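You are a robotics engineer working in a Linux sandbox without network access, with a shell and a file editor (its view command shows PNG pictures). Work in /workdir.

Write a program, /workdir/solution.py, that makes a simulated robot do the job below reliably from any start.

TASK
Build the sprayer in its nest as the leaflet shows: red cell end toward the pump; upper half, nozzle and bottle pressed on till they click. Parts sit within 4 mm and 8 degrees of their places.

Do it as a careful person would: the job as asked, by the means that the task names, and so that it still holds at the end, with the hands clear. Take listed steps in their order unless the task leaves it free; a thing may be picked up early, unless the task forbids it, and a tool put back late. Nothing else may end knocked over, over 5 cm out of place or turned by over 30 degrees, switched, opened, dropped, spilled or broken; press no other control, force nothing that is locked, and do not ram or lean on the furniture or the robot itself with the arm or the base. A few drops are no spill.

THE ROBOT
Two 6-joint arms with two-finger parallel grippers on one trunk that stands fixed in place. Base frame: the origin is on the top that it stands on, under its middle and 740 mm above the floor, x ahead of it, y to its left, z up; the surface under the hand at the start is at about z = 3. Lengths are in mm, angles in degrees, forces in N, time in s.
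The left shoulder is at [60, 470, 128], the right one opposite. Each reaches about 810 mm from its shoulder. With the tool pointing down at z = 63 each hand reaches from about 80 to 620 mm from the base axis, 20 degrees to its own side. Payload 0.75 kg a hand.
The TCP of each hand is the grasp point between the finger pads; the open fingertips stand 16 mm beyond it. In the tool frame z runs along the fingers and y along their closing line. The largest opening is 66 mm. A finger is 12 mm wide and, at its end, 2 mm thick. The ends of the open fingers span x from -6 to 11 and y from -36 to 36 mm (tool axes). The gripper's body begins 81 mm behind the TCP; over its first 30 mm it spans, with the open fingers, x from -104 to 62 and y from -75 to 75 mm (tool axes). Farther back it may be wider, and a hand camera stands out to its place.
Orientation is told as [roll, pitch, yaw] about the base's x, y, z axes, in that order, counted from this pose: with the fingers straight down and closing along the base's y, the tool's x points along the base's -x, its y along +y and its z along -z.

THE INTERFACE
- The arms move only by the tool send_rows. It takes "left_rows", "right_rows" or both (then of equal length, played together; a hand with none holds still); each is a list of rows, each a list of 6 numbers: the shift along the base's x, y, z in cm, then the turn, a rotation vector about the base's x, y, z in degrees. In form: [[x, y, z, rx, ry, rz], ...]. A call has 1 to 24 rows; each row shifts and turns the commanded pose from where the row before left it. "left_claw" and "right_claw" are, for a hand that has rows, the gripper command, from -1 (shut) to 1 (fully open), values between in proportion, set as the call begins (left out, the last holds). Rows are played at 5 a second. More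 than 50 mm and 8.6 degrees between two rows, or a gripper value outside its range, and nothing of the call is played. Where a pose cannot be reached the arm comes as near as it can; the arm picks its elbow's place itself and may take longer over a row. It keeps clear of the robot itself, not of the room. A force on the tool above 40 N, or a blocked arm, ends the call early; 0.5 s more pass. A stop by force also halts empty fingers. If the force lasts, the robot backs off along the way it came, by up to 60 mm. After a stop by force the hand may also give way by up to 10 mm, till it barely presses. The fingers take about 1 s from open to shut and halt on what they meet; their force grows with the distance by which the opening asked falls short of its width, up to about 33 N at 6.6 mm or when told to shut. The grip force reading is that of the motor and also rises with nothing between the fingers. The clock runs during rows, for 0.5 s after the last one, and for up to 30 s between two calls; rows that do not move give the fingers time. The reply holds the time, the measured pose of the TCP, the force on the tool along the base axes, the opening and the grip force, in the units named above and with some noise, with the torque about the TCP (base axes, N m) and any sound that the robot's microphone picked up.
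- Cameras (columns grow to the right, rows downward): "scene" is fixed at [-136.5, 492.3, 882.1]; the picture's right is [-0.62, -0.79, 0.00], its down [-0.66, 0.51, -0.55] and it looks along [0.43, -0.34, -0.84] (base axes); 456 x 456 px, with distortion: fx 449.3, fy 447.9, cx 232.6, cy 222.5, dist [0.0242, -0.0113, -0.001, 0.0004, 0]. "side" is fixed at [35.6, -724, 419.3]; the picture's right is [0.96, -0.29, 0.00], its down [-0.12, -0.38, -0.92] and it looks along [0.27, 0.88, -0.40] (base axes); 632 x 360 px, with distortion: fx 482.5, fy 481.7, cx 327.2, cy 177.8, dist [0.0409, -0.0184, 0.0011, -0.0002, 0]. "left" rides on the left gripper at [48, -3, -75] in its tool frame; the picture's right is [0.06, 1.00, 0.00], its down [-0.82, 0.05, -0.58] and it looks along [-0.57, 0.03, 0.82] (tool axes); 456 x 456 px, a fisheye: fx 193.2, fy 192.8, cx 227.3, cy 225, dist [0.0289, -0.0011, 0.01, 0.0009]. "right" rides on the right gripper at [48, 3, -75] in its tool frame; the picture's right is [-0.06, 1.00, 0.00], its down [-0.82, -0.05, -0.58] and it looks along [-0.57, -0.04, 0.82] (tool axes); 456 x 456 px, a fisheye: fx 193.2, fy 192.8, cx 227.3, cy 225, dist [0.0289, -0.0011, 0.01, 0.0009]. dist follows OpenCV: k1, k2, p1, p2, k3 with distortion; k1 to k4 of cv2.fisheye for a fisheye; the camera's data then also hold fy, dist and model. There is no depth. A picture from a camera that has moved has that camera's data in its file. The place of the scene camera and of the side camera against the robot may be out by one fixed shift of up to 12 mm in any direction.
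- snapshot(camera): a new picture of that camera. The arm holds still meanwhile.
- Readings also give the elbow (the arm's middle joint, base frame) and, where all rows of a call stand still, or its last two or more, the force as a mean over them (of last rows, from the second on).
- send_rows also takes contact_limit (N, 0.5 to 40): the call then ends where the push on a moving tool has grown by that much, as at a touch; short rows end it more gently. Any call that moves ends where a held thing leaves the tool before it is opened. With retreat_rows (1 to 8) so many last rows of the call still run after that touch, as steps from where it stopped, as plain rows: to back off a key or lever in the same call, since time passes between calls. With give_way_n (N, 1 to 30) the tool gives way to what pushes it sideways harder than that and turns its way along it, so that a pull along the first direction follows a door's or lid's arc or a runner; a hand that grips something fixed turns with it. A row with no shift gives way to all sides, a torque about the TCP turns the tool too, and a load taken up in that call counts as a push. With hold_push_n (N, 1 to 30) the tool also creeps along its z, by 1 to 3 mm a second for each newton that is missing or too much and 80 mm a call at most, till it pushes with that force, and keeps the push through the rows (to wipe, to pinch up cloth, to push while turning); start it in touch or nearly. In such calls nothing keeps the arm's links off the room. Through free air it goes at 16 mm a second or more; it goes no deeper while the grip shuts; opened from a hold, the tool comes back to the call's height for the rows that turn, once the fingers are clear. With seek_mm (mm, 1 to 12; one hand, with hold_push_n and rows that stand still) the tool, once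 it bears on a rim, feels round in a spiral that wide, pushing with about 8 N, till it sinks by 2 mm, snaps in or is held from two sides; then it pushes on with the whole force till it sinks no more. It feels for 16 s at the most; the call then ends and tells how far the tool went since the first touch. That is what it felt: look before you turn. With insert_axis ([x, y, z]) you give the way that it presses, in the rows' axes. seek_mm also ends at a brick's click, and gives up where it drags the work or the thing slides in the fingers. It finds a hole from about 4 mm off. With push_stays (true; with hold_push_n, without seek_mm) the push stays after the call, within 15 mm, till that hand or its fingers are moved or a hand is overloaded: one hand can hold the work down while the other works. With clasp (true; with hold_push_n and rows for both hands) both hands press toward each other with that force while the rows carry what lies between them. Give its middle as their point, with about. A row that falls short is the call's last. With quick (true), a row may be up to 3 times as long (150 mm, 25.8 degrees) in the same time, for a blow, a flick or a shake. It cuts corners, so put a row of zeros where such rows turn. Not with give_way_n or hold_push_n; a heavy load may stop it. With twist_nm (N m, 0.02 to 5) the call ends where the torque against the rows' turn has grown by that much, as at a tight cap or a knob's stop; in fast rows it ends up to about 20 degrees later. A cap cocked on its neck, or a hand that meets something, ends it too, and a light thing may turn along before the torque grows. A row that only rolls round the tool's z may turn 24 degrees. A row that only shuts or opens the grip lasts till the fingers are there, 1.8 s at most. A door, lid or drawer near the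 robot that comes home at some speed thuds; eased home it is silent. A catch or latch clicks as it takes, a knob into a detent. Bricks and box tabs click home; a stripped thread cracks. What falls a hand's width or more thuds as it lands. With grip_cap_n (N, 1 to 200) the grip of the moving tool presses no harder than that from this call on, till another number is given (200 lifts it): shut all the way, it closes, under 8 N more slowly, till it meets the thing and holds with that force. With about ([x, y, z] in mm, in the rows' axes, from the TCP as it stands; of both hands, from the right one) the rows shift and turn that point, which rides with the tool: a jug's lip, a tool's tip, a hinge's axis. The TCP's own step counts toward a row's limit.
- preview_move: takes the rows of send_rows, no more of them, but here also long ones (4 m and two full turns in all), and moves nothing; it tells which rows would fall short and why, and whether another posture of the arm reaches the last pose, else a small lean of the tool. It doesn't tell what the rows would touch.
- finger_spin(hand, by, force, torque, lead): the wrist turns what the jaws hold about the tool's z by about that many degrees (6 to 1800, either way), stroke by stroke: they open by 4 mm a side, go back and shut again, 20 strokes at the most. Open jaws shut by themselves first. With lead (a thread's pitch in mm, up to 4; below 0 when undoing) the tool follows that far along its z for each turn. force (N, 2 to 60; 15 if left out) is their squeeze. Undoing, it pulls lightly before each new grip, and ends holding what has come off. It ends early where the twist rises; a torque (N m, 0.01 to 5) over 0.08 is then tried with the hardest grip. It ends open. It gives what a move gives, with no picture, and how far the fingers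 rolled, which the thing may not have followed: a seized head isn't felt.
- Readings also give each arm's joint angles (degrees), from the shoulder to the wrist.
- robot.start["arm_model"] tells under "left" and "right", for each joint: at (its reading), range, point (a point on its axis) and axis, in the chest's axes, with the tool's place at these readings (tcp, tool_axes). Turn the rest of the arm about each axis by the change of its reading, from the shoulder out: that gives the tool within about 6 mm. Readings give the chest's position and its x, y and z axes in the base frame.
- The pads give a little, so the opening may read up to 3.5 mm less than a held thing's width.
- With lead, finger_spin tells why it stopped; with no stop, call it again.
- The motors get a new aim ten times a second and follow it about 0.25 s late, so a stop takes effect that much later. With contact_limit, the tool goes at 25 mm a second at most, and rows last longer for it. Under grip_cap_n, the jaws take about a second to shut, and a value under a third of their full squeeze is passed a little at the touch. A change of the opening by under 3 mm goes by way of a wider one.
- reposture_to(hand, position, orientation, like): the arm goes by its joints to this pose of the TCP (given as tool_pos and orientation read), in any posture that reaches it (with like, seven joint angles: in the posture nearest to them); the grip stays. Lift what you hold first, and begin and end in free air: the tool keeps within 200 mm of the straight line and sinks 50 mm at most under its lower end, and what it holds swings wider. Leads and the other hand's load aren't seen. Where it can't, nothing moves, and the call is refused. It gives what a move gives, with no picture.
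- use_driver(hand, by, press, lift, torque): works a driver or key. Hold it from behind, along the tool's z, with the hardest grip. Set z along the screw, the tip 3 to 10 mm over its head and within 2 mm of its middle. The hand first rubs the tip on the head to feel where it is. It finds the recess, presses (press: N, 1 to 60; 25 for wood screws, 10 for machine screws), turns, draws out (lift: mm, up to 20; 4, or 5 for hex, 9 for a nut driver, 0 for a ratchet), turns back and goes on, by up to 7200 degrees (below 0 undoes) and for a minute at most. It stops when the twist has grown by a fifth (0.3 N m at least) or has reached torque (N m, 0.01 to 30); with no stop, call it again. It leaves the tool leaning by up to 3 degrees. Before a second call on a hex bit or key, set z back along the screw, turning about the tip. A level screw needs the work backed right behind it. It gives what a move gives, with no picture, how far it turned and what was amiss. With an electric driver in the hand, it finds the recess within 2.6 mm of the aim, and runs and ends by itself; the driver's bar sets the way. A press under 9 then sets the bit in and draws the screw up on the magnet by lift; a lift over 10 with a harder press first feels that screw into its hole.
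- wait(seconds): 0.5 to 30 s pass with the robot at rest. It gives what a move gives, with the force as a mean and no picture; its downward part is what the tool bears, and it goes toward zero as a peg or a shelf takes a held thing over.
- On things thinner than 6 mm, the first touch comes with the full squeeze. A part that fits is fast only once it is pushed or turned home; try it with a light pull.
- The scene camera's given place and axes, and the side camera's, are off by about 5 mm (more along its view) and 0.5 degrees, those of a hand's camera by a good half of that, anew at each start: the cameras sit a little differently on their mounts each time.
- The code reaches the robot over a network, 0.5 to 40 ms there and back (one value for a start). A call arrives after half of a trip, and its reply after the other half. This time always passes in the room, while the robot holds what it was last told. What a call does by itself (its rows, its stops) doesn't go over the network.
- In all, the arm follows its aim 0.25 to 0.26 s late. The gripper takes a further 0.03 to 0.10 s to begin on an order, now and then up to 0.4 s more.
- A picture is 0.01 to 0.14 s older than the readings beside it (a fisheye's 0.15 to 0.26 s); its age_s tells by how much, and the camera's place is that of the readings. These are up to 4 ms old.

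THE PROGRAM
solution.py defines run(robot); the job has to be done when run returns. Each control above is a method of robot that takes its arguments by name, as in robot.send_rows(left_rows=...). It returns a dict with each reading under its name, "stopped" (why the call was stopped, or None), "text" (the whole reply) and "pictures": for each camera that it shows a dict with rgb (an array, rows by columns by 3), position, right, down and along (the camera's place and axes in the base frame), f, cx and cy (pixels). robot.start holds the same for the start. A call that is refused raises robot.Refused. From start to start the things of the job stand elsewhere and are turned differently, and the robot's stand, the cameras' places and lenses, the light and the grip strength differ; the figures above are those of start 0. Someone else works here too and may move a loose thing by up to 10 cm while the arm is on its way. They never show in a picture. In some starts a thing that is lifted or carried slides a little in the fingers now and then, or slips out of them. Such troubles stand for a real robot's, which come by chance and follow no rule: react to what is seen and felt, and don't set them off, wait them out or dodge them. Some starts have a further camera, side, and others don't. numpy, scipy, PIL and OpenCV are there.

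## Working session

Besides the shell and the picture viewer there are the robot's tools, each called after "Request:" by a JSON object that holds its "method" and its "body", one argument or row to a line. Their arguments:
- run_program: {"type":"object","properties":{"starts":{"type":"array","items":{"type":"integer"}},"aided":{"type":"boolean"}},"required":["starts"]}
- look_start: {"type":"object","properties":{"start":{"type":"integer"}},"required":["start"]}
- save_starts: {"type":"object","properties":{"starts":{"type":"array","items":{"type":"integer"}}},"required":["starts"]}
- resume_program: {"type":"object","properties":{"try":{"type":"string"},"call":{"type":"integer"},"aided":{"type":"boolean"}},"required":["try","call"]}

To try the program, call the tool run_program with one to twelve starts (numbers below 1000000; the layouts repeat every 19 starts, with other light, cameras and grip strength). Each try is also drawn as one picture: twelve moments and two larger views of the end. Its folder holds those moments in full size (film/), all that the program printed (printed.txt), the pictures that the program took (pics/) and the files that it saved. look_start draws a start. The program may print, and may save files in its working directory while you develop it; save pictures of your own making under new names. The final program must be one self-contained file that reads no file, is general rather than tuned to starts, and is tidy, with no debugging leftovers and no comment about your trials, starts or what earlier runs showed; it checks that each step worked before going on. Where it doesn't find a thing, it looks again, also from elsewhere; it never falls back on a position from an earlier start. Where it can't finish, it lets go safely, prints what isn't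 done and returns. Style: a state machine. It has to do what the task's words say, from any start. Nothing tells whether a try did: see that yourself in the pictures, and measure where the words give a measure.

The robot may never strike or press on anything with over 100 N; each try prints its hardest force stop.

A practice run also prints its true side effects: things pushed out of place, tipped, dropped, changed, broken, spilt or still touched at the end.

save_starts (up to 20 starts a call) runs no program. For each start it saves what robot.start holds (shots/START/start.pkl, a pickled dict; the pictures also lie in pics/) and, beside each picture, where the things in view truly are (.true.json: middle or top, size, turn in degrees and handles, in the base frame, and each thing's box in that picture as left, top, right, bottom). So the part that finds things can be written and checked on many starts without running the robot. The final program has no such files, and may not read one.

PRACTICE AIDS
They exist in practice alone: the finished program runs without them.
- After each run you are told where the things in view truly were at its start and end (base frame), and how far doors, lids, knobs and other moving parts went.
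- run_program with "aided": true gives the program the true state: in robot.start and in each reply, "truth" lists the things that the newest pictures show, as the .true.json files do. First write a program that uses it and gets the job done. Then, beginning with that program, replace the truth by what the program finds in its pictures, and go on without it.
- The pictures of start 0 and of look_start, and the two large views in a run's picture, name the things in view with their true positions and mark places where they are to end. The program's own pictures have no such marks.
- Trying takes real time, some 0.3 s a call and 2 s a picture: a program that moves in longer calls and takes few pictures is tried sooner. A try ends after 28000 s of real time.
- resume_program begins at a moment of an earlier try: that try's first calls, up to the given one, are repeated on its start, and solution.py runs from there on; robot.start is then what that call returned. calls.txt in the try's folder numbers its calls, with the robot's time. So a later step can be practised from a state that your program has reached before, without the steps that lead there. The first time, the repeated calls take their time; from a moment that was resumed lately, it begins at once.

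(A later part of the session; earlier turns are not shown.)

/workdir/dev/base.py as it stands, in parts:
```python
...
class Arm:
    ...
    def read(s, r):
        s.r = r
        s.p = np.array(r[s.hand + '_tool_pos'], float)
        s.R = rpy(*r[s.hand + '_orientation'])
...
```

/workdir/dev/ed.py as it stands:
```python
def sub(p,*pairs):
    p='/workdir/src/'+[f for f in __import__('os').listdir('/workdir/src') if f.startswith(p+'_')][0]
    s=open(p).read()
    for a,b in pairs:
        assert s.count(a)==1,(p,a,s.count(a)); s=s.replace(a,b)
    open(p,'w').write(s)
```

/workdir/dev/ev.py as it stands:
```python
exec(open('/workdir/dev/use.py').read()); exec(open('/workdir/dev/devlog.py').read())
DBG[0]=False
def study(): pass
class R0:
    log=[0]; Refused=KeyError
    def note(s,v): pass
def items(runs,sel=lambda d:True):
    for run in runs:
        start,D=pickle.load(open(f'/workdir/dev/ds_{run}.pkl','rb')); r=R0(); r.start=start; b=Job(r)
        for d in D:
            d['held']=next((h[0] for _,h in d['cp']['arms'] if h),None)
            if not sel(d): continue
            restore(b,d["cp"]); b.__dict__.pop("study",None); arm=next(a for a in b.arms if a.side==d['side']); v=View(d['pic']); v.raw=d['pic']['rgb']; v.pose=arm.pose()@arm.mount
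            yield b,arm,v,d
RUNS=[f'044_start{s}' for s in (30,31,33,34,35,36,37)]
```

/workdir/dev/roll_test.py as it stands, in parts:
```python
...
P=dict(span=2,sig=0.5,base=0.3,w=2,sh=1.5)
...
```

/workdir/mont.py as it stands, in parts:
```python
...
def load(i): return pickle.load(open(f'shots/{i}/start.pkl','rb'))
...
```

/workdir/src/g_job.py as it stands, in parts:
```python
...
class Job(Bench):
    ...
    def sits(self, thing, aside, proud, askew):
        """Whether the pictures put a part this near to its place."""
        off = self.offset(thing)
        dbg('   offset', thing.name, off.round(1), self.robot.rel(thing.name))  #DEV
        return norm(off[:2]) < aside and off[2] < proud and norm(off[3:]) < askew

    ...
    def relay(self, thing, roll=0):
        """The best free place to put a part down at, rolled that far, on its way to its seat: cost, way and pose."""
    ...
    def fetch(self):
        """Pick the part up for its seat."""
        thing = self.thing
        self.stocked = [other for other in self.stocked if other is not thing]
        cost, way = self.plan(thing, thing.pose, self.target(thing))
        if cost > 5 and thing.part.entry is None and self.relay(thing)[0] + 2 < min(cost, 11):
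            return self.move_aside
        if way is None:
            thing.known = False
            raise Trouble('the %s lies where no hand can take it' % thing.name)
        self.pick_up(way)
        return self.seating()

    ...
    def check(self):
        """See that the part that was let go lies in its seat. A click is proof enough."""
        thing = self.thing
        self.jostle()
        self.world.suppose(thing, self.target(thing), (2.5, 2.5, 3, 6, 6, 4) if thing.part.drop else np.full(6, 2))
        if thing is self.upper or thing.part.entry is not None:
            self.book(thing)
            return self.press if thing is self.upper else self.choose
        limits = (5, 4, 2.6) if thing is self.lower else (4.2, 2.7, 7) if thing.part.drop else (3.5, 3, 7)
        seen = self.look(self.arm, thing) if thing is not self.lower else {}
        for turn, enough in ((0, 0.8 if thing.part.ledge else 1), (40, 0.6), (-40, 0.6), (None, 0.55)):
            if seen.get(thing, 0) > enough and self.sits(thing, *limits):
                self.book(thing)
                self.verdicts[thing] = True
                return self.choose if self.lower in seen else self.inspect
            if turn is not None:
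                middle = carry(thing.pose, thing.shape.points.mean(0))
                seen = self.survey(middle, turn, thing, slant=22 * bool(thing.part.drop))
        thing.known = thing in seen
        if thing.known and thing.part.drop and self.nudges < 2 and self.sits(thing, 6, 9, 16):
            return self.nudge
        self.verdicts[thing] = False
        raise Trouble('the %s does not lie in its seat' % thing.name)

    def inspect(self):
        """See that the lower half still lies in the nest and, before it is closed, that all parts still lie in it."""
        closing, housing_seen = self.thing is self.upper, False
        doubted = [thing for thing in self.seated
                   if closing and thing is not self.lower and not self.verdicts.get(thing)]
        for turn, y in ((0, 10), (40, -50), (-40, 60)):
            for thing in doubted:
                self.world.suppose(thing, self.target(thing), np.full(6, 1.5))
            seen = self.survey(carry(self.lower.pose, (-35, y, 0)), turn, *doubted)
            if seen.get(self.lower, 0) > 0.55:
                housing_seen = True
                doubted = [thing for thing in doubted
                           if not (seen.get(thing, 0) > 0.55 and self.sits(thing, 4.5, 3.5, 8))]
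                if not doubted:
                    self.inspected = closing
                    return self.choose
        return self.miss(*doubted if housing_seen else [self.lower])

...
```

```bash
cd /workdir && tail -n 30 src/g_*; echo ------; sed -n 140,225p src/f_*; cat mk.sh fin.sh; cat dev/ed.py; cat dev/sum.sh; ls dev
```

```text
            return self.inspect if inner else self.choose
        undone = self.world.clicks < len(self.latches()) or self.thing is self.upper and not self.inspected
        if self.parking is None and (undone or self.dangles(self.arm) or self.setbacks[self.thing] % 3 == 0):
            self.parking = self.place_within_reach(self.arm)
            if self.thing is self.lower:
                self.cell.known = self.pump.known = False
        return self.seating()

    def give_up(self):
        """Put down what is held."""
        for arm in self.arms:
            if arm.held and self.world.clicks <= len(self.latches()):
                self.rise(arm)
                self.arm, self.thing, self.parking = arm, arm.held, self.place_within_reach(arm)
                if self.parking is not None:
                    self.park()
        return self.withdraw

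    def withdraw(self):
        """Say what is not done, let go and take both hands away."""
        todo = [name for name, thing in self.things.items() if thing not in self.seated]
        lacking = ', '.join(todo) or 'not all parts hold or sit well'
        print('The sprayer is built.' if self.done else 'Not done: ' + lacking)
        for arm in self.arms:
            if arm.held:
                arm.touch_down(120, 3)
                self.let_go(arm)
        for arm in self.arms:
            self.send_home(arm)
        return None
------

    def recognise(self, arm, view, thing, anywhere=False):
        """Try the likely poses of a part in a picture. If none holds, gives the best place for a closer look."""
        part, eye = thing.part, view.pose[:3, 3]
        blocked = self.blocker(view, [arm.fingers] + [other for other in self.others(thing) if not anywhere])
        heights = (3, 34) if anywhere and thing is self.upper else (3,)
        guesses = [(*guess, height) for height in heights
                   for guess in view.spot(part.shape, raised(part.rest, height), blocked)]
        lead, last = None, thing.own
        for merit, pose, height in sorted(guesses, key=lambda guess: -guess[0])[:6]:
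            if merit < 0.42:
                break
            ground = np.median(self.relief(carry(pose, part.shape.points), [(self.nest.shape, self.nest.own)]))
            lift = max(ground - height, -3)
            pose = moved(pose, (eye - pose[:3, 3]) * lift / (eye[2] - pose[2, 3]))
            doubt = (8, 8, 1.5, 1, 1, 4) if thing in (self.lower, self.upper) else (4, 4, 4, 5, 5, 6)
            doubt = np.maximum(doubt, 5 * anywhere)
            flips = (0, 180) if pose[:3, 0] @ last[:3, 0] > 0 else (180, 0)
            for flip in flips if part.axis is not None else (0,):
                memo = self.world.memo()
                self.world.suppose(thing, moved(pose, (0, 0, 0, 0, 0, flip)), doubt)
                found, visible = self.world.fit(view, arm, [thing])[thing]
                mark = self.mark(view, thing) if part.mark else 2
                dbg('   guess', len(self.robot.log) - 1, thing.name, '%.2f' % merit, thing.own[:3, 3].round(), round(heading(thing.own)), '%.2f/%.2f mark %.1f' % (found, visible, mark))  #DEV
                if found > 0.65 and visible > 0.6 and mark > 1 and norm(thing.own[:3, 3] - eye) < 1.35 * eye[2]:
                    self.bound_leaflet(thing)
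                    return None
                if lead is None and found > 0.6 and not mark < 0.4:
                    lead = carry(thing.own, part.shape.points.mean(0))
                self.world.recall(memo)
        thing.known, thing.own = False, last
        return lead

    def bound_leaflet(self, thing):
        """The leaflet's stand cannot reach to where a housing half lies."""
        x, y, _ = carry(inv(self.nest.own) @ thing.pose, thing.shape.points).T
        if thing in (self.lower, self.upper) and y.min() > 0:
            self.leaflet_end = (y[x > 205] + 10).min(initial=self.leaflet_end)

    def search(self, thing):
        """Look for a part where it was last seen, then all over the table, then once more from other angles.

        Gives the arm that saw it, or None.
        """
        last = carry(thing.own, thing.shape.points.mean(0))
        places = [carry(self.nest.own, (x, y, 0)) for x, y in self.OUTLOOKS]
        places.sort(key=lambda place: norm(place - last))
        places += [np.array([x, y, 0.0]) for x, y in self.NEAR_STAND]
        for distance, turn in ((220, 0), (190, 50)):
            queue, followed = [last] + places, []
            while queue:
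                place = queue.pop(0)
                close = thing not in (self.lower, self.upper) and any(place is lead for lead in followed)
                arm, view = self.peer(place, 150 if close else distance, turn)
                if arm is None:
                    continue
                self.study(arm, view)
                for other in [other for other in self.things.values() if not other.known and other is not thing]:
                    if other not in self.seated:
                        self.recognise(arm, view, other)
                lead = self.recognise(arm, view, thing)
                if not thing.known and (turn or place is last):
                    lead = self.recognise(arm, view, thing, anywhere=True)
                if thing.known:
                    return arm
                if lead is not None and len(followed) < 6 and all(norm(lead - old) > 30 for old in followed):
                    followed.append(lead)
                    queue.insert(0, lead)
        return None

    # ---- travelling

    def intrusion(self, points):
        """How deep points lie in the room of the leaflet behind the nest, of the wall, or of the robot's stand."""
        x, y, z = carry(inv(self.nest.own), points).T
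        depth = np.min([x - 145 - 0.5 * z, self.leaflet_end - y, y + 430, 290 - z], 0)
        depth = np.maximum(depth, 3 * (points[:, 0] - self.nest.own[0, 3] - self.WALL)) * self.nest.known
        depth = np.maximum(depth, 5 * (np.where(z < 75, 65, 40) - np.hypot(points[:, 0].clip(0), points[:, 1])))
        for arm in self.arms:
            depth = np.maximum(depth, np.minimum(95 - norm(points[:, :2] - arm.pivots[0, :2]), 190 - z))
        return max(depth.max(), 0)

    def cramped(self, tool, load=None):
        """How far the hand, and what it carries, would reach into room that is better left alone."""
        hand = carry(tool, HAND)
        points = hand if load is None else np.vstack([hand, carry(tool @ load.own, load.shape.points[::7])])
#!/bin/sh
cd /workdir; cat src/[a-h]_*.py dev/devlog.py $3 > solution.py; [ -n "$1" ] && echo "RESUME = ('$1', $2)" >> solution.py; python -m py_compile solution.py
#!/bin/sh
cd /workdir; { cat src/[a-h]_*.py | grep -v '#DEV$'; printf '\n\ndef run(robot):\n    Job(robot).run()\n'; } > solution.py; python -m py_compile solution.py
def sub(p,*pairs):
    p='/workdir/src/'+[f for f in __import__('os').listdir('/workdir/src') if f.startswith(p+'_')][0]
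    s=open(p).read()
    for a,b in pairs:
        assert s.count(a)==1,(p,a,s.count(a)); s=s.replace(a,b)
    open(p,'w').write(s)
#!/bin/sh
# usage: sum.sh run [from-line] [count]
grep -v "guess\|STATE choose\|STATE release\|STATE recover\|  push" /workdir/runs/$1/dbg.txt | awk '/plan/{p=$0; next} {if(p){print p; p=""} print}' | cut -c1-150 | sed -n "${2:-1},$((${2:-1}+${3:-60}))p"
allnest.py
arm0.py
armana.pkl
armana.py
ba.py
ba2.py
base.py
calls.py
cells.py
cellstat.py
centring.py
closes.py
closez.py
dataset.py
det0.py
det1.py
det2.py
det3.py
det4.py
det5.py
det6.py
devlog.py
ds_048_start49.pkl
ds_048_start53.pkl
ds_048_start57.pkl
ds_048_start60.pkl
ds_048_start61.pkl
ds_049_start64.pkl
ds_049_start66.pkl
ds_050_start61.pkl
ds_050_start64.pkl
ds_050_start66.pkl
ds_050_start68.pkl
ds_050_start71.pkl
ds_050_start72.pkl
ds_050_start73.pkl
ds_050_start74.pkl
ds_050_start75.pkl
ds_050_start76.pkl
ds_050_start77.pkl
ds_050_start78.pkl
ed.py
ev.py
ev1.py
ev2.py
ev3.py
ev4.py
ev5.py
ev6.py
ev7.py
finger_ba.py
finger_fit.py
fric.pkl
fric.py
halves.pkl
halves.py
inner.py
kin.py
lagfit.py
lg.py
lint.py
lower_err.py
lowerr.py
mont.py
multi.py
nest6.pkl
nest_ba.py
path.py
plan_rand.py
plantest.py
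plot.py
pumps.py
pumpview.py
pushes.py
pushes2.py
reachmap.py
replay.py
replay_close.py
replay_slot.py
roll_replay.py
roll_test.py
rolls.py
sagfit.py
show.py
slots.py
small.pkl
small.py
stiff.py
sum.sh
t.py
taps.py
taps2.py
tr.py
truth.pkl
undist.py
use.py
vis0.py
wall.py
zoom.py
```

```bash
cd /workdir && cat dev/plan_rand.py dev/plantest.py dev/slots.py dev/devlog.py; cat /tmp/tr2.py; ls runs | tail -30
```

```text
exec(open('/workdir/dev/ev.py').read())
TR=pickle.load(open('/workdir/dev/truth.pkl','rb'))
rng=np.random.default_rng(1)
mode=sys.argv[1]
for s in range(19):
    r=R0(); r.start=pickle.load(open(f'/workdir/shots/{s}/start.pkl','rb')); b=Job(r); d=TR[s]
    off=((np.array(d['sprayer bottle']['centre'][:2])-[239,-322])/50).round()*50
    b.world.suppose(b.nest,frame((285+off[0],-20+off[1],0)),np.ones(6))
    for n,t in b.things.items():
        b.world.suppose(t,b.nest.own@t.part.stock if t.part.stock is not None else true_pose(n,d[TRUE[n]]),np.ones(6)); b.bound_leaflet(t)
    o=[]
    for n,t in b.things.items():
        if mode!='all' and n.split()[0] not in mode: pass
        else:
            c,w=b.plan(t,t.pose,b.target(t)); txt=''
            if w: txt='%s%.1f/e%d/l%d'%(w[0].side[0].upper(),c,w[0].posture(b.target(t)@w[2])[2],round(math.acos(min(1,-(b.target(t)@w[2])[2,2]))/RAD))
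            if c>5 and t.part.entry is None:
                c2,w2,p=b.relay(t)
                if c2+2<min(c,11): txt='relay%.1f'%c2+'(%s)'%txt
            o.append(n[:3]+':'+(txt or 'NONE'))
        b.seated.append(t); t.own=b.target(t)
    print(s,round(b.leaflet_end),*o)
from use import *
TR=pickle.load(open('truth.pkl','rb'))
NAMES={'lower half':'lower housing half','upper half':'upper housing half','cell':'purple battery cell','pump':'sprayer pump'}
def true_pose(name,x):
    c=np.array(x['centre'],float); yaw=x['yaw']
    if 'half' in name: return frame((c[0],c[1],20.6 if 'lower' in name else 0),(0,0,yaw+90))@frame((58.5,0,0))@spin(y=-2.45 if 'lower' in name else 0)
    if name=='cell': return frame(c,(0,0,yaw+90))
    if name=='pump': return frame(c,(0,0,yaw))@frame((-17,0,0))
def clear(M,nest):
    P=carry(inv(nest)@M,HAND); Q=carry(M,HAND)
    return Q[:,2].min()>40 and not((P[:,0]>160+.5*P[:,2])&(P[:,1]<160)&(P[:,1]>-410)&(P[:,0]<405)).any() and norm(Q[:,:2]).min()>60
if __name__=='__main__':
  for s in range(19):
    S=pickle.load(open(f'../shots/{s}/start.pkl','rb')); w=World(); A=[Arm(Fake(S),h,w) for h in ('left','right')]
    d=TR[s]; off=((np.array(d['sprayer bottle']['centre'][:2])-[239,-322])/50).round()*50; nest=frame((285+off[0],-20+off[1],0)); o=[]
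    for n,p in PARTS.items():
        src=nest@TRAY_BESIDE_NEST@p.stock if p.stock is not None else true_pose(n,d[NAMES[n]]); dst=nest@HOUSING_IN_NEST@p.seat
        C=sorted([(c,gi,ai,M) for gi,g in enumerate(p.grips) for M,c in g.tools() for ai in (0,1)],key=lambda x:x[:3]); r='--'; can=set()
        for c,gi,ai,M in C:
            ok=[clear(x@M,nest) and A[ai].posture(x@M,2) is not None for x in (src,dst)]
            if all(ok): r='LR'[ai]+f'g{gi}t{np.degrees(np.arccos(-M[2,2])):.0f}'; break
            if ok[0]: can.add('pick'+'LR'[ai])
            if ok[1]: can.add('put'+'LR'[ai])
        o.append(n[:4]+':'+(r if r!='--' else str(sorted(can))))
    print(s,off,*o)
import re,glob,sys,collections
part=sys.argv[1]; rows=collections.defaultdict(list)
for d in sorted(sum([glob.glob('/workdir/runs/'+p) for p in sys.argv[2:]],[])):
    try: txt=open(d+'/dbg.txt').read()
    except Exception: continue
    if 'STATE take_bearings' not in txt: continue
    s=int(d.split('start')[-1]); plan=None; parked=False; cur=None
    for blk in txt.split('STATE ')[1:]:
        if not re.match(r'\w+ '+part+' call',blk): continue
        st=blk.split()[0]
        if st=='park': parked=True
        if st=='fetch':
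            m=re.findall(r'plan '+part+r' (\S+) (\w+) .* lean (\d+)',blk)
            if m: plan=m[0]; cur=None
        if st=='slot':
            n=blk.count('felt'); r='%d%s'%(n,'X' if 'SETBACK' in blk else '')
            if cur is None: cur=['%d:'%s]; rows[(plan[1][0],int(plan[2]),parked,s%19)].append(cur)
            cur.append(r)
        if st=='check' and 'SETBACK' in blk and cur: cur.append('c')
agg=collections.defaultdict(list)
for k in sorted(rows): agg[k[:3]].append('L%d['%k[3]+' '.join(''.join(c[1:]) if len(c)==2 and 'X' not in c[1] else c[0]+','.join(c[1:]) for c in rows[k])+']')
for k in agg: print(k,' '.join(agg[k]))

import pickle, os, time, glob, sys, traceback
np.set_printoptions(precision=2, suppress=True, linewidth=200)
DBG = [None]
def dbg(*a):
    if DBG[0] is None: print(*a)
    elif DBG[0]: print(*a, file=DBG[0]); DBG[0].flush()
class Log:
    def __init__(s, robot):
        s._r = robot; s.start = robot.start; s.Refused = robot.Refused; s.log = [('start', {}, s._strip(robot.start))]; s.marks = {}; s.cps = {}
    def _strip(s, r):
        r = dict(r); r['pictures'] = {c: dict(p) for c, p in r.get('pictures', {}).items()}; return r
    def __getattr__(s, name):
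        def f(**kw):
            r = getattr(s._r, name)(**kw); s.log.append((name, kw, s._strip(r))); return r
        return f
    def note(s, view): s.marks[len(s.log) - 1] = (view.marks, view.pose.copy())
    def truth(s, name=None):
        T = {}
        for l in s.log:
            for t in (l[2] or {}).get('truth', []): T[t['name']] = t
        return T if name is None else T.get(TRUE[name])
    def rel(s, name):
        x = s.truth(name)
        return '' if not x else ('T %s %s %s %s' % (x['centre'], x['yaw'], x['tilt'], x['foot_top_z'])).replace('.0', '')
    def save(s):
        pickle.dump(s.log, open('log.pkl', 'wb')); pickle.dump(s.marks, open('marks.pkl', 'wb')); pickle.dump(s.cps, open('cps.pkl', 'wb'))
TRUE = {'lower half': 'lower housing half', 'upper half': 'upper housing half', 'cell': 'purple battery cell', 'pump': 'sprayer pump', 'collar': 'flanged bottle collar', 'muzzle plate': 'muzzle plate', 'switch panel': 'black-keyed switch panel', 'nozzle': 'spray nozzle', 'bottle': 'sprayer bottle'}
ARMKEYS = ('q', 'aim', 'sag', 'error', 'mount', 'told_mount', 'opening', 'force', 'hold')
def _enc(b, v):
    if isinstance(v, Thing): return ('T', v.name)
    if isinstance(v, Arm): return ('A', v.side)
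    if isinstance(v, list): return ('L', [_enc(b, x) for x in v])
    if isinstance(v, dict): return ('D', [(_enc(b, k), _enc(b, x)) for k, x in v.items()])
    return ('V', v.copy() if isinstance(v, np.ndarray) else v)
def _dec(b, e):
    k, v = e
    if k == 'T': return next(t for t in b.world.things if t.name == v)
    if k == 'A': return next(a for a in b.arms if a.side == v)
    if k == 'L': return [_dec(b, x) for x in v]
    if k == 'D': return {_dec(b, p): _dec(b, q) for p, q in v}
    return v
def checkpoint(b, tag):
    if not hasattr(b.robot, 'cps'): return
    b.robot.cps[len(b.robot.log) - 1] = dict(tag=tag, cov=b.world.cov.copy(), clicks=b.world.clicks,
        things=[_enc(b, {k: v for k, v in t.__dict__.items() if k not in ('shape', 'part', 'slot')}) for t in b.world.things], closed=b.lower.shape is CLOSED,
        job=_enc(b, {k: v for k, v in b.__dict__.items() if k not in ('robot', 'world', 'arms', 'things')}),
        arms=[({k: getattr(a, k) for k in ARMKEYS}, a.held and (a.held.name, dict(a.grip.__dict__))) for a in b.arms])
def restore(b, d):
    b.world.cov = d['cov'].copy(); b.world.clicks = d['clicks']; b.__dict__.update(_dec(b, d['job']))
    for t, e in zip(b.world.things, d['things']): t.__dict__.update(_dec(b, e))
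    b.lower.shape = CLOSED if d['closed'] else LOWER
    for a, (v, held) in zip(b.arms, d['arms']):
        a.__dict__.update(v); a.fingers.shape = finger_shape(a.opening)
        if held: a.held = b.things[held[0]]; a.grip = Grip((0, 0, 0), 1); a.grip.__dict__.update(held[1]); a.grip.point = np.array(a.grip.point); a.hold = inv(a.held.own) if a.hold is None else a.hold
    return getattr(b, d['tag'].replace('tamp', 'nudge'))
def true_pose(name, x):
    c = np.array(x['centre'], float); yaw = x['yaw']
    if 'half' in name: return frame((c[0], c[1], 20.6 if 'lower' in name else 0), (0, 0, yaw + 90)) @ frame((58.5, 0, 0)) @ spin(y=-2.45 if 'lower' in name else 0)
    if name == 'cell': return frame(c, (0, 0, yaw + 90))
    if name == 'pump': return frame(c, (0, 0, yaw)) @ frame((-17, 0, 0))
RESUME = None
def run(robot):
    robot = Log(robot); DBG[0] = open('dbg.txt', 'w'); t0 = time.time(); c0 = time.process_time()
    try:
        state = None
        if RESUME:
            d = glob.glob('/workdir/runs/' + RESUME[0])[0]; now = robot.start; old = pickle.load(open(d + '/log.pkl', 'rb')); robot.start = old[0][2]
            robot.log = old[:RESUME[1] + 1]; job = Job(robot); state = restore(job, pickle.load(open(d + '/cps.pkl', 'rb'))[RESUME[1]])
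        else: job = Job(robot)
        if state: job.take_bearings = state
        (experiment(job) if 'experiment' in globals() else job.run())
    except Exception:
        dbg(traceback.format_exc()); print(traceback.format_exc()[-300:])
    finally:
        dbg('END calls', len(robot.log), 'real', round(time.time() - t0), 'cpu', round(time.process_time() - c0)); robot.save()
import sys,pickle,glob,numpy as np
np.set_printoptions(precision=1,suppress=True,linewidth=220)
L=pickle.load(open(glob.glob(f'/workdir/runs/{sys.argv[1]}*')[0]+'/log.pkl','rb'))
for i in range(int(sys.argv[2]),int(sys.argv[3])):
    n,kw,r=L[i]
    T={t['name']:t for t in r.get('truth',[])}
    tt=' '.join('%s %s %s %s'%(w,[int(c) for c in T[k]['centre']],int(T[k]['yaw']),T[k]['tilt']) for w in sys.argv[4:] for k in T if w in k)
    if n!='send_rows': print(i,n,tt); continue
    s='left' if 'left_rows' in kw else 'right'; R=np.array(kw[s+'_rows']); 
    print(i,s[0],len(R),np.array(r[s+'_tool_pos']),np.array(r[s+'_orientation']),'F',np.array(r[s+'_wrist_force']),r[s+'_opening'],tt,r.get('heard') or '')
059_start128
059_start129
059_start130
059_start131
059_start133
059_start134
059_start142
059_start152
059_start161
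060_start200
060_start201
060_start202
060_start203
060_start204
060_start205
060_start206
060_start207
060_start208
060_start209
060_start210
060_start211
061_start127
062_start127
063_start130
064_start201
064_start202
064_start207
064_start209
064_start210
064_start211
```

```bash
cd /workdir && time python dev/plan_rand.py "switch muzzle collar"; python dev/slots.py "switch panel" "05*" "06*"; python dev/slots.py "muzzle plate" "05*" "06*"; python dev/slots.py "collar" "05*" "06*"
```

```text
0 180 col:R0.1/e70/l0 muz:R0.3/e77/l0 swi:relay0.4()
1 180 col:R0.4/e84/l0 muz:R0.3/e90/l0 swi:R4.7/e53/l45
2 180 col:R0.4/e84/l0 muz:R0.3/e90/l0 swi:R4.7/e53/l45
3 180 col:R1.9/e88/l10 muz:R0.3/e104/l0 swi:R2.2/e53/l20
4 180 col:R1.2/e82/l10 muz:R0.3/e98/l0 swi:R3.3/e52/l30
5 158 col:R0.1/e59/l0 muz:R0.3/e66/l0 swi:relay0.4()
6 180 col:R0.4/e84/l0 muz:R0.3/e90/l0 swi:R4.7/e53/l45
7 180 col:R1.9/e88/l10 muz:R0.3/e104/l0 swi:R2.2/e53/l20
8 180 col:R0.4/e84/l0 muz:R0.3/e90/l0 swi:R4.7/e53/l45
9 180 col:R0.7/e88/l0 muz:R0.2/e97/l0 swi:relay4.4()
10 180 col:R0.4/e84/l0 muz:R0.3/e90/l0 swi:R4.7/e53/l45
11 114 col:R0.1/e70/l0 muz:R0.3/e77/l0 swi:relay0.4()
12 180 col:R0.1/e75/l0 muz:R0.3/e80/l0 swi:relay1.3(R9.5/e45/l45)
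13 180 col:R1.9/e88/l10 muz:R0.3/e104/l0 swi:R2.2/e53/l20
14 180 col:R0.0/e78/l0 muz:R0.3/e86/l0 swi:relay0.4()
15 173 col:R0.0/e78/l0 muz:R0.3/e86/l0 swi:relay0.4()
16 180 col:R0.0/e78/l0 muz:R0.3/e86/l0 swi:relay0.4()
17 180 col:R0.1/e59/l0 muz:R0.3/e66/l0 swi:relay0.4()
18 180 col:R0.3/e87/l0 muz:R0.3/e90/l0 swi:R2.6/e51/l20
('l', 0, True) L0[2 1 1 2 1 1] L2[1] L5[1 1 1] L6[1] L8[1 1 1] L9[1 2 1 2 1 2] L10[1 1 1] L11[2 1 1 2] L14[1 2 2 1] L15[2 1 2 1] L16[1 1 2 2] L17[1 2 1 1 1 1]
('l', 10, True) L12[1 1 1 2]
('r', 20, False) L3[2 1] L7[1 1 3] L13[1 1 2]
('r', 30, False) L3[1] L4[2] L18[1 2 2 3]
('r', 38, False) L4[1 1 1]
('r', 45, False) L1[2 1 2 2 210:5X,5X,2] L2[2 1 1] L6[3 2]
('r', 0, False) L0[1 95:5X,1 2 1 1 5] L1[5 4 2 1 1] L2[1 1 116:5X,1 1] L3[3 98:5X,5X,2 2] L4[1 1 1 2] L5[2 1 1] L6[82:6X,6X,6X 4 4] L7[1 1 1] L8[1 1 1] L9[5 4 2 1 3 1] L10[3 5 1] L11[1 87:6X,6X,6X 2 1] L12[1 1 1 1] L13[2 2 2] L14[1 1 2 1] L15[1 2 2 4] L16[1 92:5X,5X,5X 1 130:5X,1] L17[74:1,c 2 1 1 1 1] L18[1 3 2 1]
('r', 0, True) L6[1] L11[1] L16[4]
('r', 16, False) L17[1]
('r', 0, False) L0[1 1 3 1 1 2] L1[4 96:0X,0X,0X 2 2 2] L2[1 1 1 1] L5[1 1 1] L6[1 3 1] L8[2 1 1] L9[1 1 1 1 1 2] L10[3 1 1] L11[1 1 1 1 201:1,c 201:5X,5X] L12[1 1 1 1] L14[2 1 1 2] L15[1 2 1 1] L16[1 2 1 1] L17[1 1 1 1 2 1] L18[1 1 1 2]
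('r', 0, True) L1[96:0X,0X,1] L11[201:1,c 201:5X,5X 201:2,c 201:2,c 201:5X 201:5X,5X,5X]
('r', 10, False) L3[2 3 1] L4[1 1 1 1] L7[1 1] L13[1 2]
('r', 20, False) L7[1] L13[5]
real	0m20.304s
user	0m20.298s
sys	0m0.160s
```

```bash
cd /workdir && cat > dev/checks.py <<'EOF'
import re,glob,sys,collections,numpy as np
np.set_printoptions(precision=1,suppress=True,linewidth=200)
st=sys.argv[1]
rows=collections.defaultdict(list)
for d in sorted(sum([glob.glob('/workdir/runs/'+p) for p in sys.argv[2:]],[])):
    try: txt=open(d+'/dbg.txt').read()
    except Exception: continue
    for blk in txt.split('STATE ')[1:]:
        if not blk.startswith(st): continue
        for part in ('collar','muzzle plate','switch panel','cell','pump'):
            m=re.findall(r'offset '+part+r' \[(.*?)\](.*)',blk)
            for i,(a,t) in enumerate(m):
                rows[part].append((d.split('/')[-1],i,np.array(a.split(),float),'SETBACK' in blk,t))
for part in rows:
    R=rows[part]; Z=np.array([r[2][2] for r in R if r[1]==0])
    print(part,len(Z),'z pct',np.percentile(Z,[0,5,25,50,75,95,100]))
    if part in('cell','pump') : continue
    for r in R:
        if r[2][2]>2.3 or r[3] or r[1]>0: print('  ',*r)
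EOF
python dev/checks.py check "04[89]*" "05*" "06*"; echo INSPECT; python dev/checks.py inspect "04[89]*" "05*" "06*"
```

```text
cell 117 z pct [-1.8 -0.9 -0.3  0.3  1.   5.8  7.6]
pump 98 z pct [-1.5 -1.  -0.5 -0.1  0.6  2.2  3.6]
collar 101 z pct [-0.7 -0.5  0.   0.3  0.6  1.2  3.9]
   064_start201 0 [-1.  -1.   3.6  0.  -0.3  0.5] True  T [316, -26, 28] -89 90 [14, 42]
   064_start201 1 [-1.1 -0.8  3.4 -0.  -0.2  0.6] True  T [316, -26, 28] -89 90 [14, 42]
   064_start201 2 [-1.1 -0.8  3.6 -0.  -0.1  0.6] True  T [316, -26, 28] -89 90 [14, 42]
   064_start201 3 [-1.1 -0.7  3.7 -0.  -0.2  0.6] True  T [316, -26, 28] -89 90 [14, 42]
   064_start201 0 [-0.8 -0.7  3.3 -0.  -0.   0.4] True  T [317, -25, 28] -89 90 [10, 46]
   064_start201 1 [-0.8 -0.6  3.2  0.  -0.1  0.3] True  T [317, -25, 28] -89 90 [10, 46]
   064_start201 2 [-0.7 -0.5  3.1  0.  -0.2  0.4] True  T [317, -25, 28] -89 90 [10, 46]
   064_start201 3 [-0.7 -0.5  3.3  0.  -0.2  0.4] True  T [317, -25, 28] -89 90 [10, 46]
   064_start201 0 [-0.2 -1.   3.4  0.  -0.1 -0.4] True  T [317, -25, 28] -90 90 [9, 47]
   064_start201 1 [-0.2 -0.8  3.1 -0.  -0.2 -0.5] True  T [317, -25, 28] -90 90 [9, 47]
   064_start201 2 [-0.2 -0.7  3.1 -0.  -0.2 -0.5] True  T [317, -25, 28] -90 90 [9, 47]
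   064_start201 3 [-0.2 -0.6  3.1 -0.  -0.3 -0.5] True  T [317, -25, 28] -90 90 [9, 47]
   064_start201 0 [-1.  -1.1  3.9  0.  -0.3  0.4] True  T [316, -26, 28] -89 90 [9, 47]
   064_start201 1 [-1.  -1.   3.9  0.  -0.6  0.2] True  T [316, -26, 28] -89 90 [9, 47]
   064_start201 2 [-0.9 -0.9  4.   0.  -0.4  0.3] True  T [316, -26, 28] -89 90 [9, 47]
   064_start201 3 [-1.  -0.8  4.   0.  -0.4  0.4] True  T [316, -26, 28] -89 90 [9, 47]
muzzle plate 98 z pct [-0.2 -0.1  0.3  0.7  0.9  1.4  2.6]
   050_start74 0 [ 0.3 -4.4 -0.   6.8 -1.  -0.5] True  T [395, -68, 28] 1 107 [10, 46]
   050_start74 1 [-0.2 -2.3 -0.1 13.7 -1.   0.5] True  T [395, -68, 28] 1 107 [10, 46]
   050_start74 2 [-0.1 -3.   0.8 15.7 -0.9  0.4] True  T [395, -68, 28] 1 107 [10, 46]
   059_start133 0 [-1.8 -0.3  2.6 -0.4  0.3 -0.1] False  T [343, -67, 29] 1 90 [8, 50]
   059_start142 0 [-1.3 -0.9  2.4 -1.4  2.2 -0.5] False  T [192, -67, 29] 1 90 [8, 51]
switch panel 96 z pct [-1.8 -0.9 -0.2  0.2  0.5  1.7  2.5]
   049_start55 0 [ 0.   0.6  2.5  1.7 -1.5  0.4] False  T [392, 125, 28] 0 90 [11, 45]
   050_start77 1 [ 2.3 -0.4  1.4 -0.4 -1.6 -0.3] False  T [344, 73, 28] -1 90 [11, 45]
INSPECT
collar 101 z pct [-0.3 -0.1  0.2  0.3  0.5  1.   4.7]
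   048_start61 0 [ 3.3 -7.8  4.7 -0.  -0.9  0.6] True  T [269, -92, 35] -90 80 [19, 50]
   048_start61 0 [ 0.7 -0.1 -0.3 -0.   0.   0.1] True  T [266, -78, 28] 90 90 [14, 42]
   055_start113 0 [-0.3 -0.1  0.9 -0.   0.   1.1] True  T [367, -126, 28] -89 90 [10, 45]
muzzle plate 100 z pct [-0.4 -0.2 -0.   0.1  0.4  0.6  5.2]
   048_start61 0 [-2.7 -4.1  5.2  6.1  0.5  0.1] True  T [295, -133, 31] 0 90 [10, 52]
   055_start113 0 [ 1.3  0.5  1.   0.4 -0.1  2.1] True  T [395, -167, 28] 1 90 [10, 45]
cell 101 z pct [-1.3 -0.6 -0.2  0.   0.3  0.8  1.2]
pump 101 z pct [-2.3 -1.  -0.7 -0.5 -0.3  0.1  1.6]
switch panel 5 z pct [-2.  -1.7 -0.6 -0.5 -0.3  0.8  1.1]
   048_start61 0 [-3.3 -4.  -2.   2.4  0.1 -0.6] True  T [299, 97, 12] -3 0 [8, 17]
```

```bash
cd /workdir && ls shots | wc -l; ls shots | sort -n | tr '\n' ' '; cat > dev/expo.py <<'EOF'
import pickle,glob,numpy as np,cv2,sys
rows=[]
src={}
for p in glob.glob('/workdir/shots/*/start.pkl'): src[int(p.split('/')[-2])]=('s',p)
for p in glob.glob('/workdir/runs/0[56]*_start*/pics'):
    s=int(p.split('/')[-2].split('start')[1]); src.setdefault(s,('r',p))
for s,(k,p) in sorted(src.items()):
    if k=='s': P=pickle.load(open(p,'rb'))['pictures']; P={c:P[c]['rgb'] for c in ('left','right')}
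    else:
        try: P={c:cv2.imread(sorted(glob.glob(p+'/*_%s.png'%c))[0])[...,::-1] for c in ('left','right')}
        except Exception as e: continue
    for c,im in P.items():
        im=im.astype(np.float32); y,x=np.mgrid[:456,:456]; m=(np.hypot(x-227,y-225)<200)&(y<330)
        g=im.mean(2); lap=g-cv2.GaussianBlur(g,(0,0),1.0); gr=np.hypot(cv2.Sobel(g,-1,1,0),cv2.Sobel(g,-1,0,1))/8
        rows.append((s,c[0],np.median(g[m]),(im[m].min(1)>=250).mean()*100,np.median(np.abs(lap[m]))*1.48,np.percentile(gr[m],99.5)/np.median(g[m]),np.median(im[m][:,2]/(im[m][:,0]+1))))
pickle.dump(rows,open('/tmp/expo.pkl','wb'))
print(len(rows))
for j,n in ((2,'median'),(3,'clipped%'),(4,'noise'),(5,'sharp'),(6,'blue/red')):
    R=sorted(rows,key=lambda r:r[j]); print(n,'pct',np.percentile([r[j] for r in rows],[5,50,95]).round(2)); print('  low ',' '.join('%d%s:%.2f'%(r[0],r[1],r[j]) for r in R[:8])); print('  high',' '.join('%d%s:%.2f'%(r[0],r[1],r[j]) for r in R[::-1][:10]))
EOF
python dev/expo.py
```

```text
19
0 1 2 3 4 5 6 7 8 9 10 11 12 13 14 15 16 17 18 202
median pct [ 89.35 109.   141.95]
  low  207l:69.33 207r:77.00 110r:81.00 7l:82.33 4l:84.00 64r:84.00 99l:85.33 78r:86.00
  high 1l:163.67 94l:160.00 5r:159.00 18l:155.00 201r:153.67 122l:145.00 120l:144.33 100l:144.33 18r:143.67 211l:142.67
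clipped% pct [0.   0.   0.26]
  low  0l:0.00 1r:0.00 2l:0.00 2r:0.00 3r:0.00 4l:0.00 4r:0.00 6l:0.00
  high 1l:12.28 201r:9.36 5r:8.34 94l:4.80 91r:3.23 209l:1.97 114l:1.15 18l:0.93 91l:0.79 80l:0.28
noise pct [0.82 0.96 1.13]
  low  9l:0.77 66l:0.77 102l:0.78 121l:0.78 4l:0.79 85l:0.79 123l:0.80 124l:0.80
  high 201r:1.55 1l:1.33 128l:1.23 209l:1.18 80r:1.18 71l:1.18 205r:1.15 114l:1.15 120l:1.14 125r:1.13
sharp pct [0.4  0.52 0.65]
  low  102l:0.35 100l:0.37 113r:0.38 68l:0.38 116r:0.38 200r:0.39 74r:0.39 113l:0.39
  high 99r:0.85 128r:0.71 84l:0.70 201l:0.69 203r:0.67 130r:0.67 104r:0.65 98l:0.65 111r:0.65 78r:0.65
blue/red pct [0.8 0.9 1. ]
  low  125l:0.74 61r:0.75 128l:0.75 87l:0.76 66r:0.76 133l:0.76 90l:0.76 2l:0.78
  high 10l:1.33 116r:1.18 108r:1.07 203r:1.04 72r:1.04 102l:1.03 16r:1.03 14r:1.02 71l:1.02 201r:1.00
```

```bash
cd /workdir && python - <<'EOF'
exec(open('dev/ed.py').read())
sub('g',("(4.2, 2.7, 7) if thing.part.drop else (3.5, 3, 7)","(4.2, 2.7, 7) if thing.part.drop else (3.5, 5.5, 7)"),
("""                           if not (seen.get(thing, 0) > 0.55 and self.sits(thing, 4.5, 3.5, 8))]""",
"""                           if seen.get(thing, 0) < 0.55 or not self.sits(thing, 4.5, 3.5 if thing.part.drop else 5.5, 8)]"""),
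("""        \"\"\"Pick the part up for its seat.\"\"\"""","""        \"\"\"Pick the part up for its seat. A leaning hand sees little of a groove, so a free place between may pay.\"\"\""""),
("""        if cost > 5 and thing.part.entry is None and self.relay(thing)[0] + 2 < min(cost, 11):""",
"""        awkward = cost > (3 if thing.part.ledge else 5) and thing.part.entry is None
        if awkward and self.relay(thing)[0] + 2 < min(cost, 11):"""))
EOF
sed -i 's/if c>5 and t.part.entry is None/if c>(3 if t.part.ledge else 5) and t.part.entry is None/' dev/plan_rand.py
./mk.sh; python dev/plan_rand.py "switch" | tr '\n' ';'; echo; grep -n "STATE\|SETBACK" runs/064_start210/dbg.txt | tail -22; grep "guess.*lower" runs/064_start210/dbg.txt | tail -40 | head -24; cat dev/ev.py dev/replay.py
```

```text
0 180 swi:relay0.4();1 180 swi:relay0.7(R4.7/e53/l45);2 180 swi:relay0.7(R4.7/e53/l45);3 180 swi:R2.2/e53/l20;4 180 swi:relay1.1(R3.3/e52/l30);5 158 swi:relay0.4();6 180 swi:relay0.7(R4.7/e53/l45);7 180 swi:R2.2/e53/l20;8 180 swi:relay0.7(R4.7/e53/l45);9 180 swi:relay4.4();10 180 swi:relay0.7(R4.7/e53/l45);11 114 swi:relay0.4();12 180 swi:relay1.3(R9.5/e45/l45);13 180 swi:R2.2/e53/l20;14 180 swi:relay0.4();15 173 swi:relay0.4();16 180 swi:relay0.4();17 180 swi:relay0.4();18 180 swi:R2.6/e51/l20;
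236:STATE fetch muzzle plate call 206
244:STATE slot muzzle plate call 219
256:STATE release muzzle plate call 248
257:STATE check muzzle plate call 252
261:STATE choose muzzle plate call 255
262:STATE fetch switch panel call 255
271:STATE slot switch panel call 265
310:SETBACK the switch panel does not go down into its groove
311:STATE recover switch panel call 357
312:STATE slot switch panel call 361
351:SETBACK the switch panel does not go down into its groove
352:STATE recover switch panel call 478
353:STATE slot switch panel call 482
370:STATE release switch panel call 536
371:STATE check switch panel call 540
374:STATE inspect switch panel call 541
378:SETBACK the lower half has left its seat
379:STATE recover lower half call 549
380:STATE choose lower half call 551
381:STATE find lower half call 551
578:STATE give_up lower half call 677
579:STATE withdraw lower half call 677
   guess 642 lower half 0.73 [420. 411.  19.] 165 0.66/0.47 mark 0.1
   guess 642 lower half 0.80 [420. 413.  12.] 165 0.84/0.50 mark 0.1
   guess 645 lower half 0.44 [ 203. -255.   27.] 179 0.30/0.81 mark 0.7
   guess 645 lower half 0.47 [ 203. -256.   29.] 179 0.37/0.81 mark 0.9
   guess 647 lower half 0.43 [ 337. -330.   26.] -89 0.12/0.85 mark 1.8
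   guess 647 lower half 0.46 [ 273. -329.   24.] -91 0.17/0.73 mark 1.8
   guess 647 lower half 0.44 [ 332. -330.   26.] -90 0.14/0.88 mark 2.0
   guess 650 lower half 0.44 [413. 410.  20.] 161 0.55/0.20 mark 0.1
   guess 650 lower half 0.48 [408. 413.  21.] 163 0.85/0.44 mark 0.1
   guess 652 lower half 0.67 [419. 415.  21.] 165 0.65/0.40 mark 0.1
   guess 652 lower half 0.68 [420. 414.  15.] 165 0.70/0.41 mark 0.2
   guess 660 lower half 0.56 [203.  -8.  28.] 180 0.38/0.84 mark 1.3
   guess 660 lower half 0.47 [ 275. -119.   28.] -90 0.22/0.72 mark 0.3
   guess 660 lower half 0.45 [354. -34.  29.] 0 0.40/0.44 mark 4.5
   guess 660 lower half 0.45 [ 202. -106.   29.] 180 0.39/0.82 mark 0.3
   guess 660 lower half 0.57 [201.  -7.  30.] 179 0.42/0.84 mark 1.1
   guess 660 lower half 0.52 [356. -34.  26.] 0 0.67/0.45 mark 4.3
   guess 660 lower half 0.50 [ 276. -119.   27.] -92 0.39/0.64 mark 0.3
   guess 660 lower half 0.45 [ 201. -103.   30.] 178 0.40/0.80 mark 0.3
   guess 660 lower half 0.43 [ 352. -126.   27.] 179 0.39/0.84 mark 5.1
   guess 660 lower half 0.43 [ 351. -182.   27.] 2 0.36/0.86 mark 0.7
   guess 664 lower half 0.59 [346. -33.  29.] -2 0.32/0.69 mark 2.1
   guess 664 lower half 0.44 [290. -14.  29.] -1 0.28/0.73 mark 1.2
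   guess 664 lower half 0.43 [362.  39.  29.] -1 0.16/0.85 mark 2.2
exec(open('/workdir/dev/use.py').read()); exec(open('/workdir/dev/devlog.py').read())
DBG[0]=False
def study(): pass
class R0:
    log=[0]; Refused=KeyError
    def note(s,v): pass
def items(runs,sel=lambda d:True):
    for run in runs:
        start,D=pickle.load(open(f'/workdir/dev/ds_{run}.pkl','rb')); r=R0(); r.start=start; b=Job(r)
        for d in D:
            d['held']=next((h[0] for _,h in d['cp']['arms'] if h),None)
            if not sel(d): continue
            restore(b,d["cp"]); b.__dict__.pop("study",None); arm=next(a for a in b.arms if a.side==d['side']); v=View(d['pic']); v.raw=d['pic']['rgb']; v.pose=arm.pose()@arm.mount
            yield b,arm,v,d
RUNS=[f'044_start{s}' for s in (30,31,33,34,35,36,37)]
exec(open('/workdir/dev/use.py').read()); exec(open('/workdir/dev/devlog.py').read())
class Replay:
    Refused=KeyError
    def __init__(s,L): s.L=L; s.start=L[0][2]; s.log=L[:1]; s.marks={}
    def note(s,v): s.marks[len(s.log)-1]=(v.marks,v.pose.copy())
    def snapshot(s,camera): return s.log[-1][2]
    def rel(s,n): return ''
def advance(b,i):
    """feed log entry i; gives (arm, view) for a snapshot"""
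    R=b.robot; R.log=R.L[:i+1]; name,kw,r=R.L[i]; A={a.side:a for a in b.arms}
    if name=='snapshot': return (A[kw['camera']],A[kw['camera']].snap()) if kw['camera'] in A else None
    for s in A:
        if s+'_rows' in kw: A[s].take(r)
```

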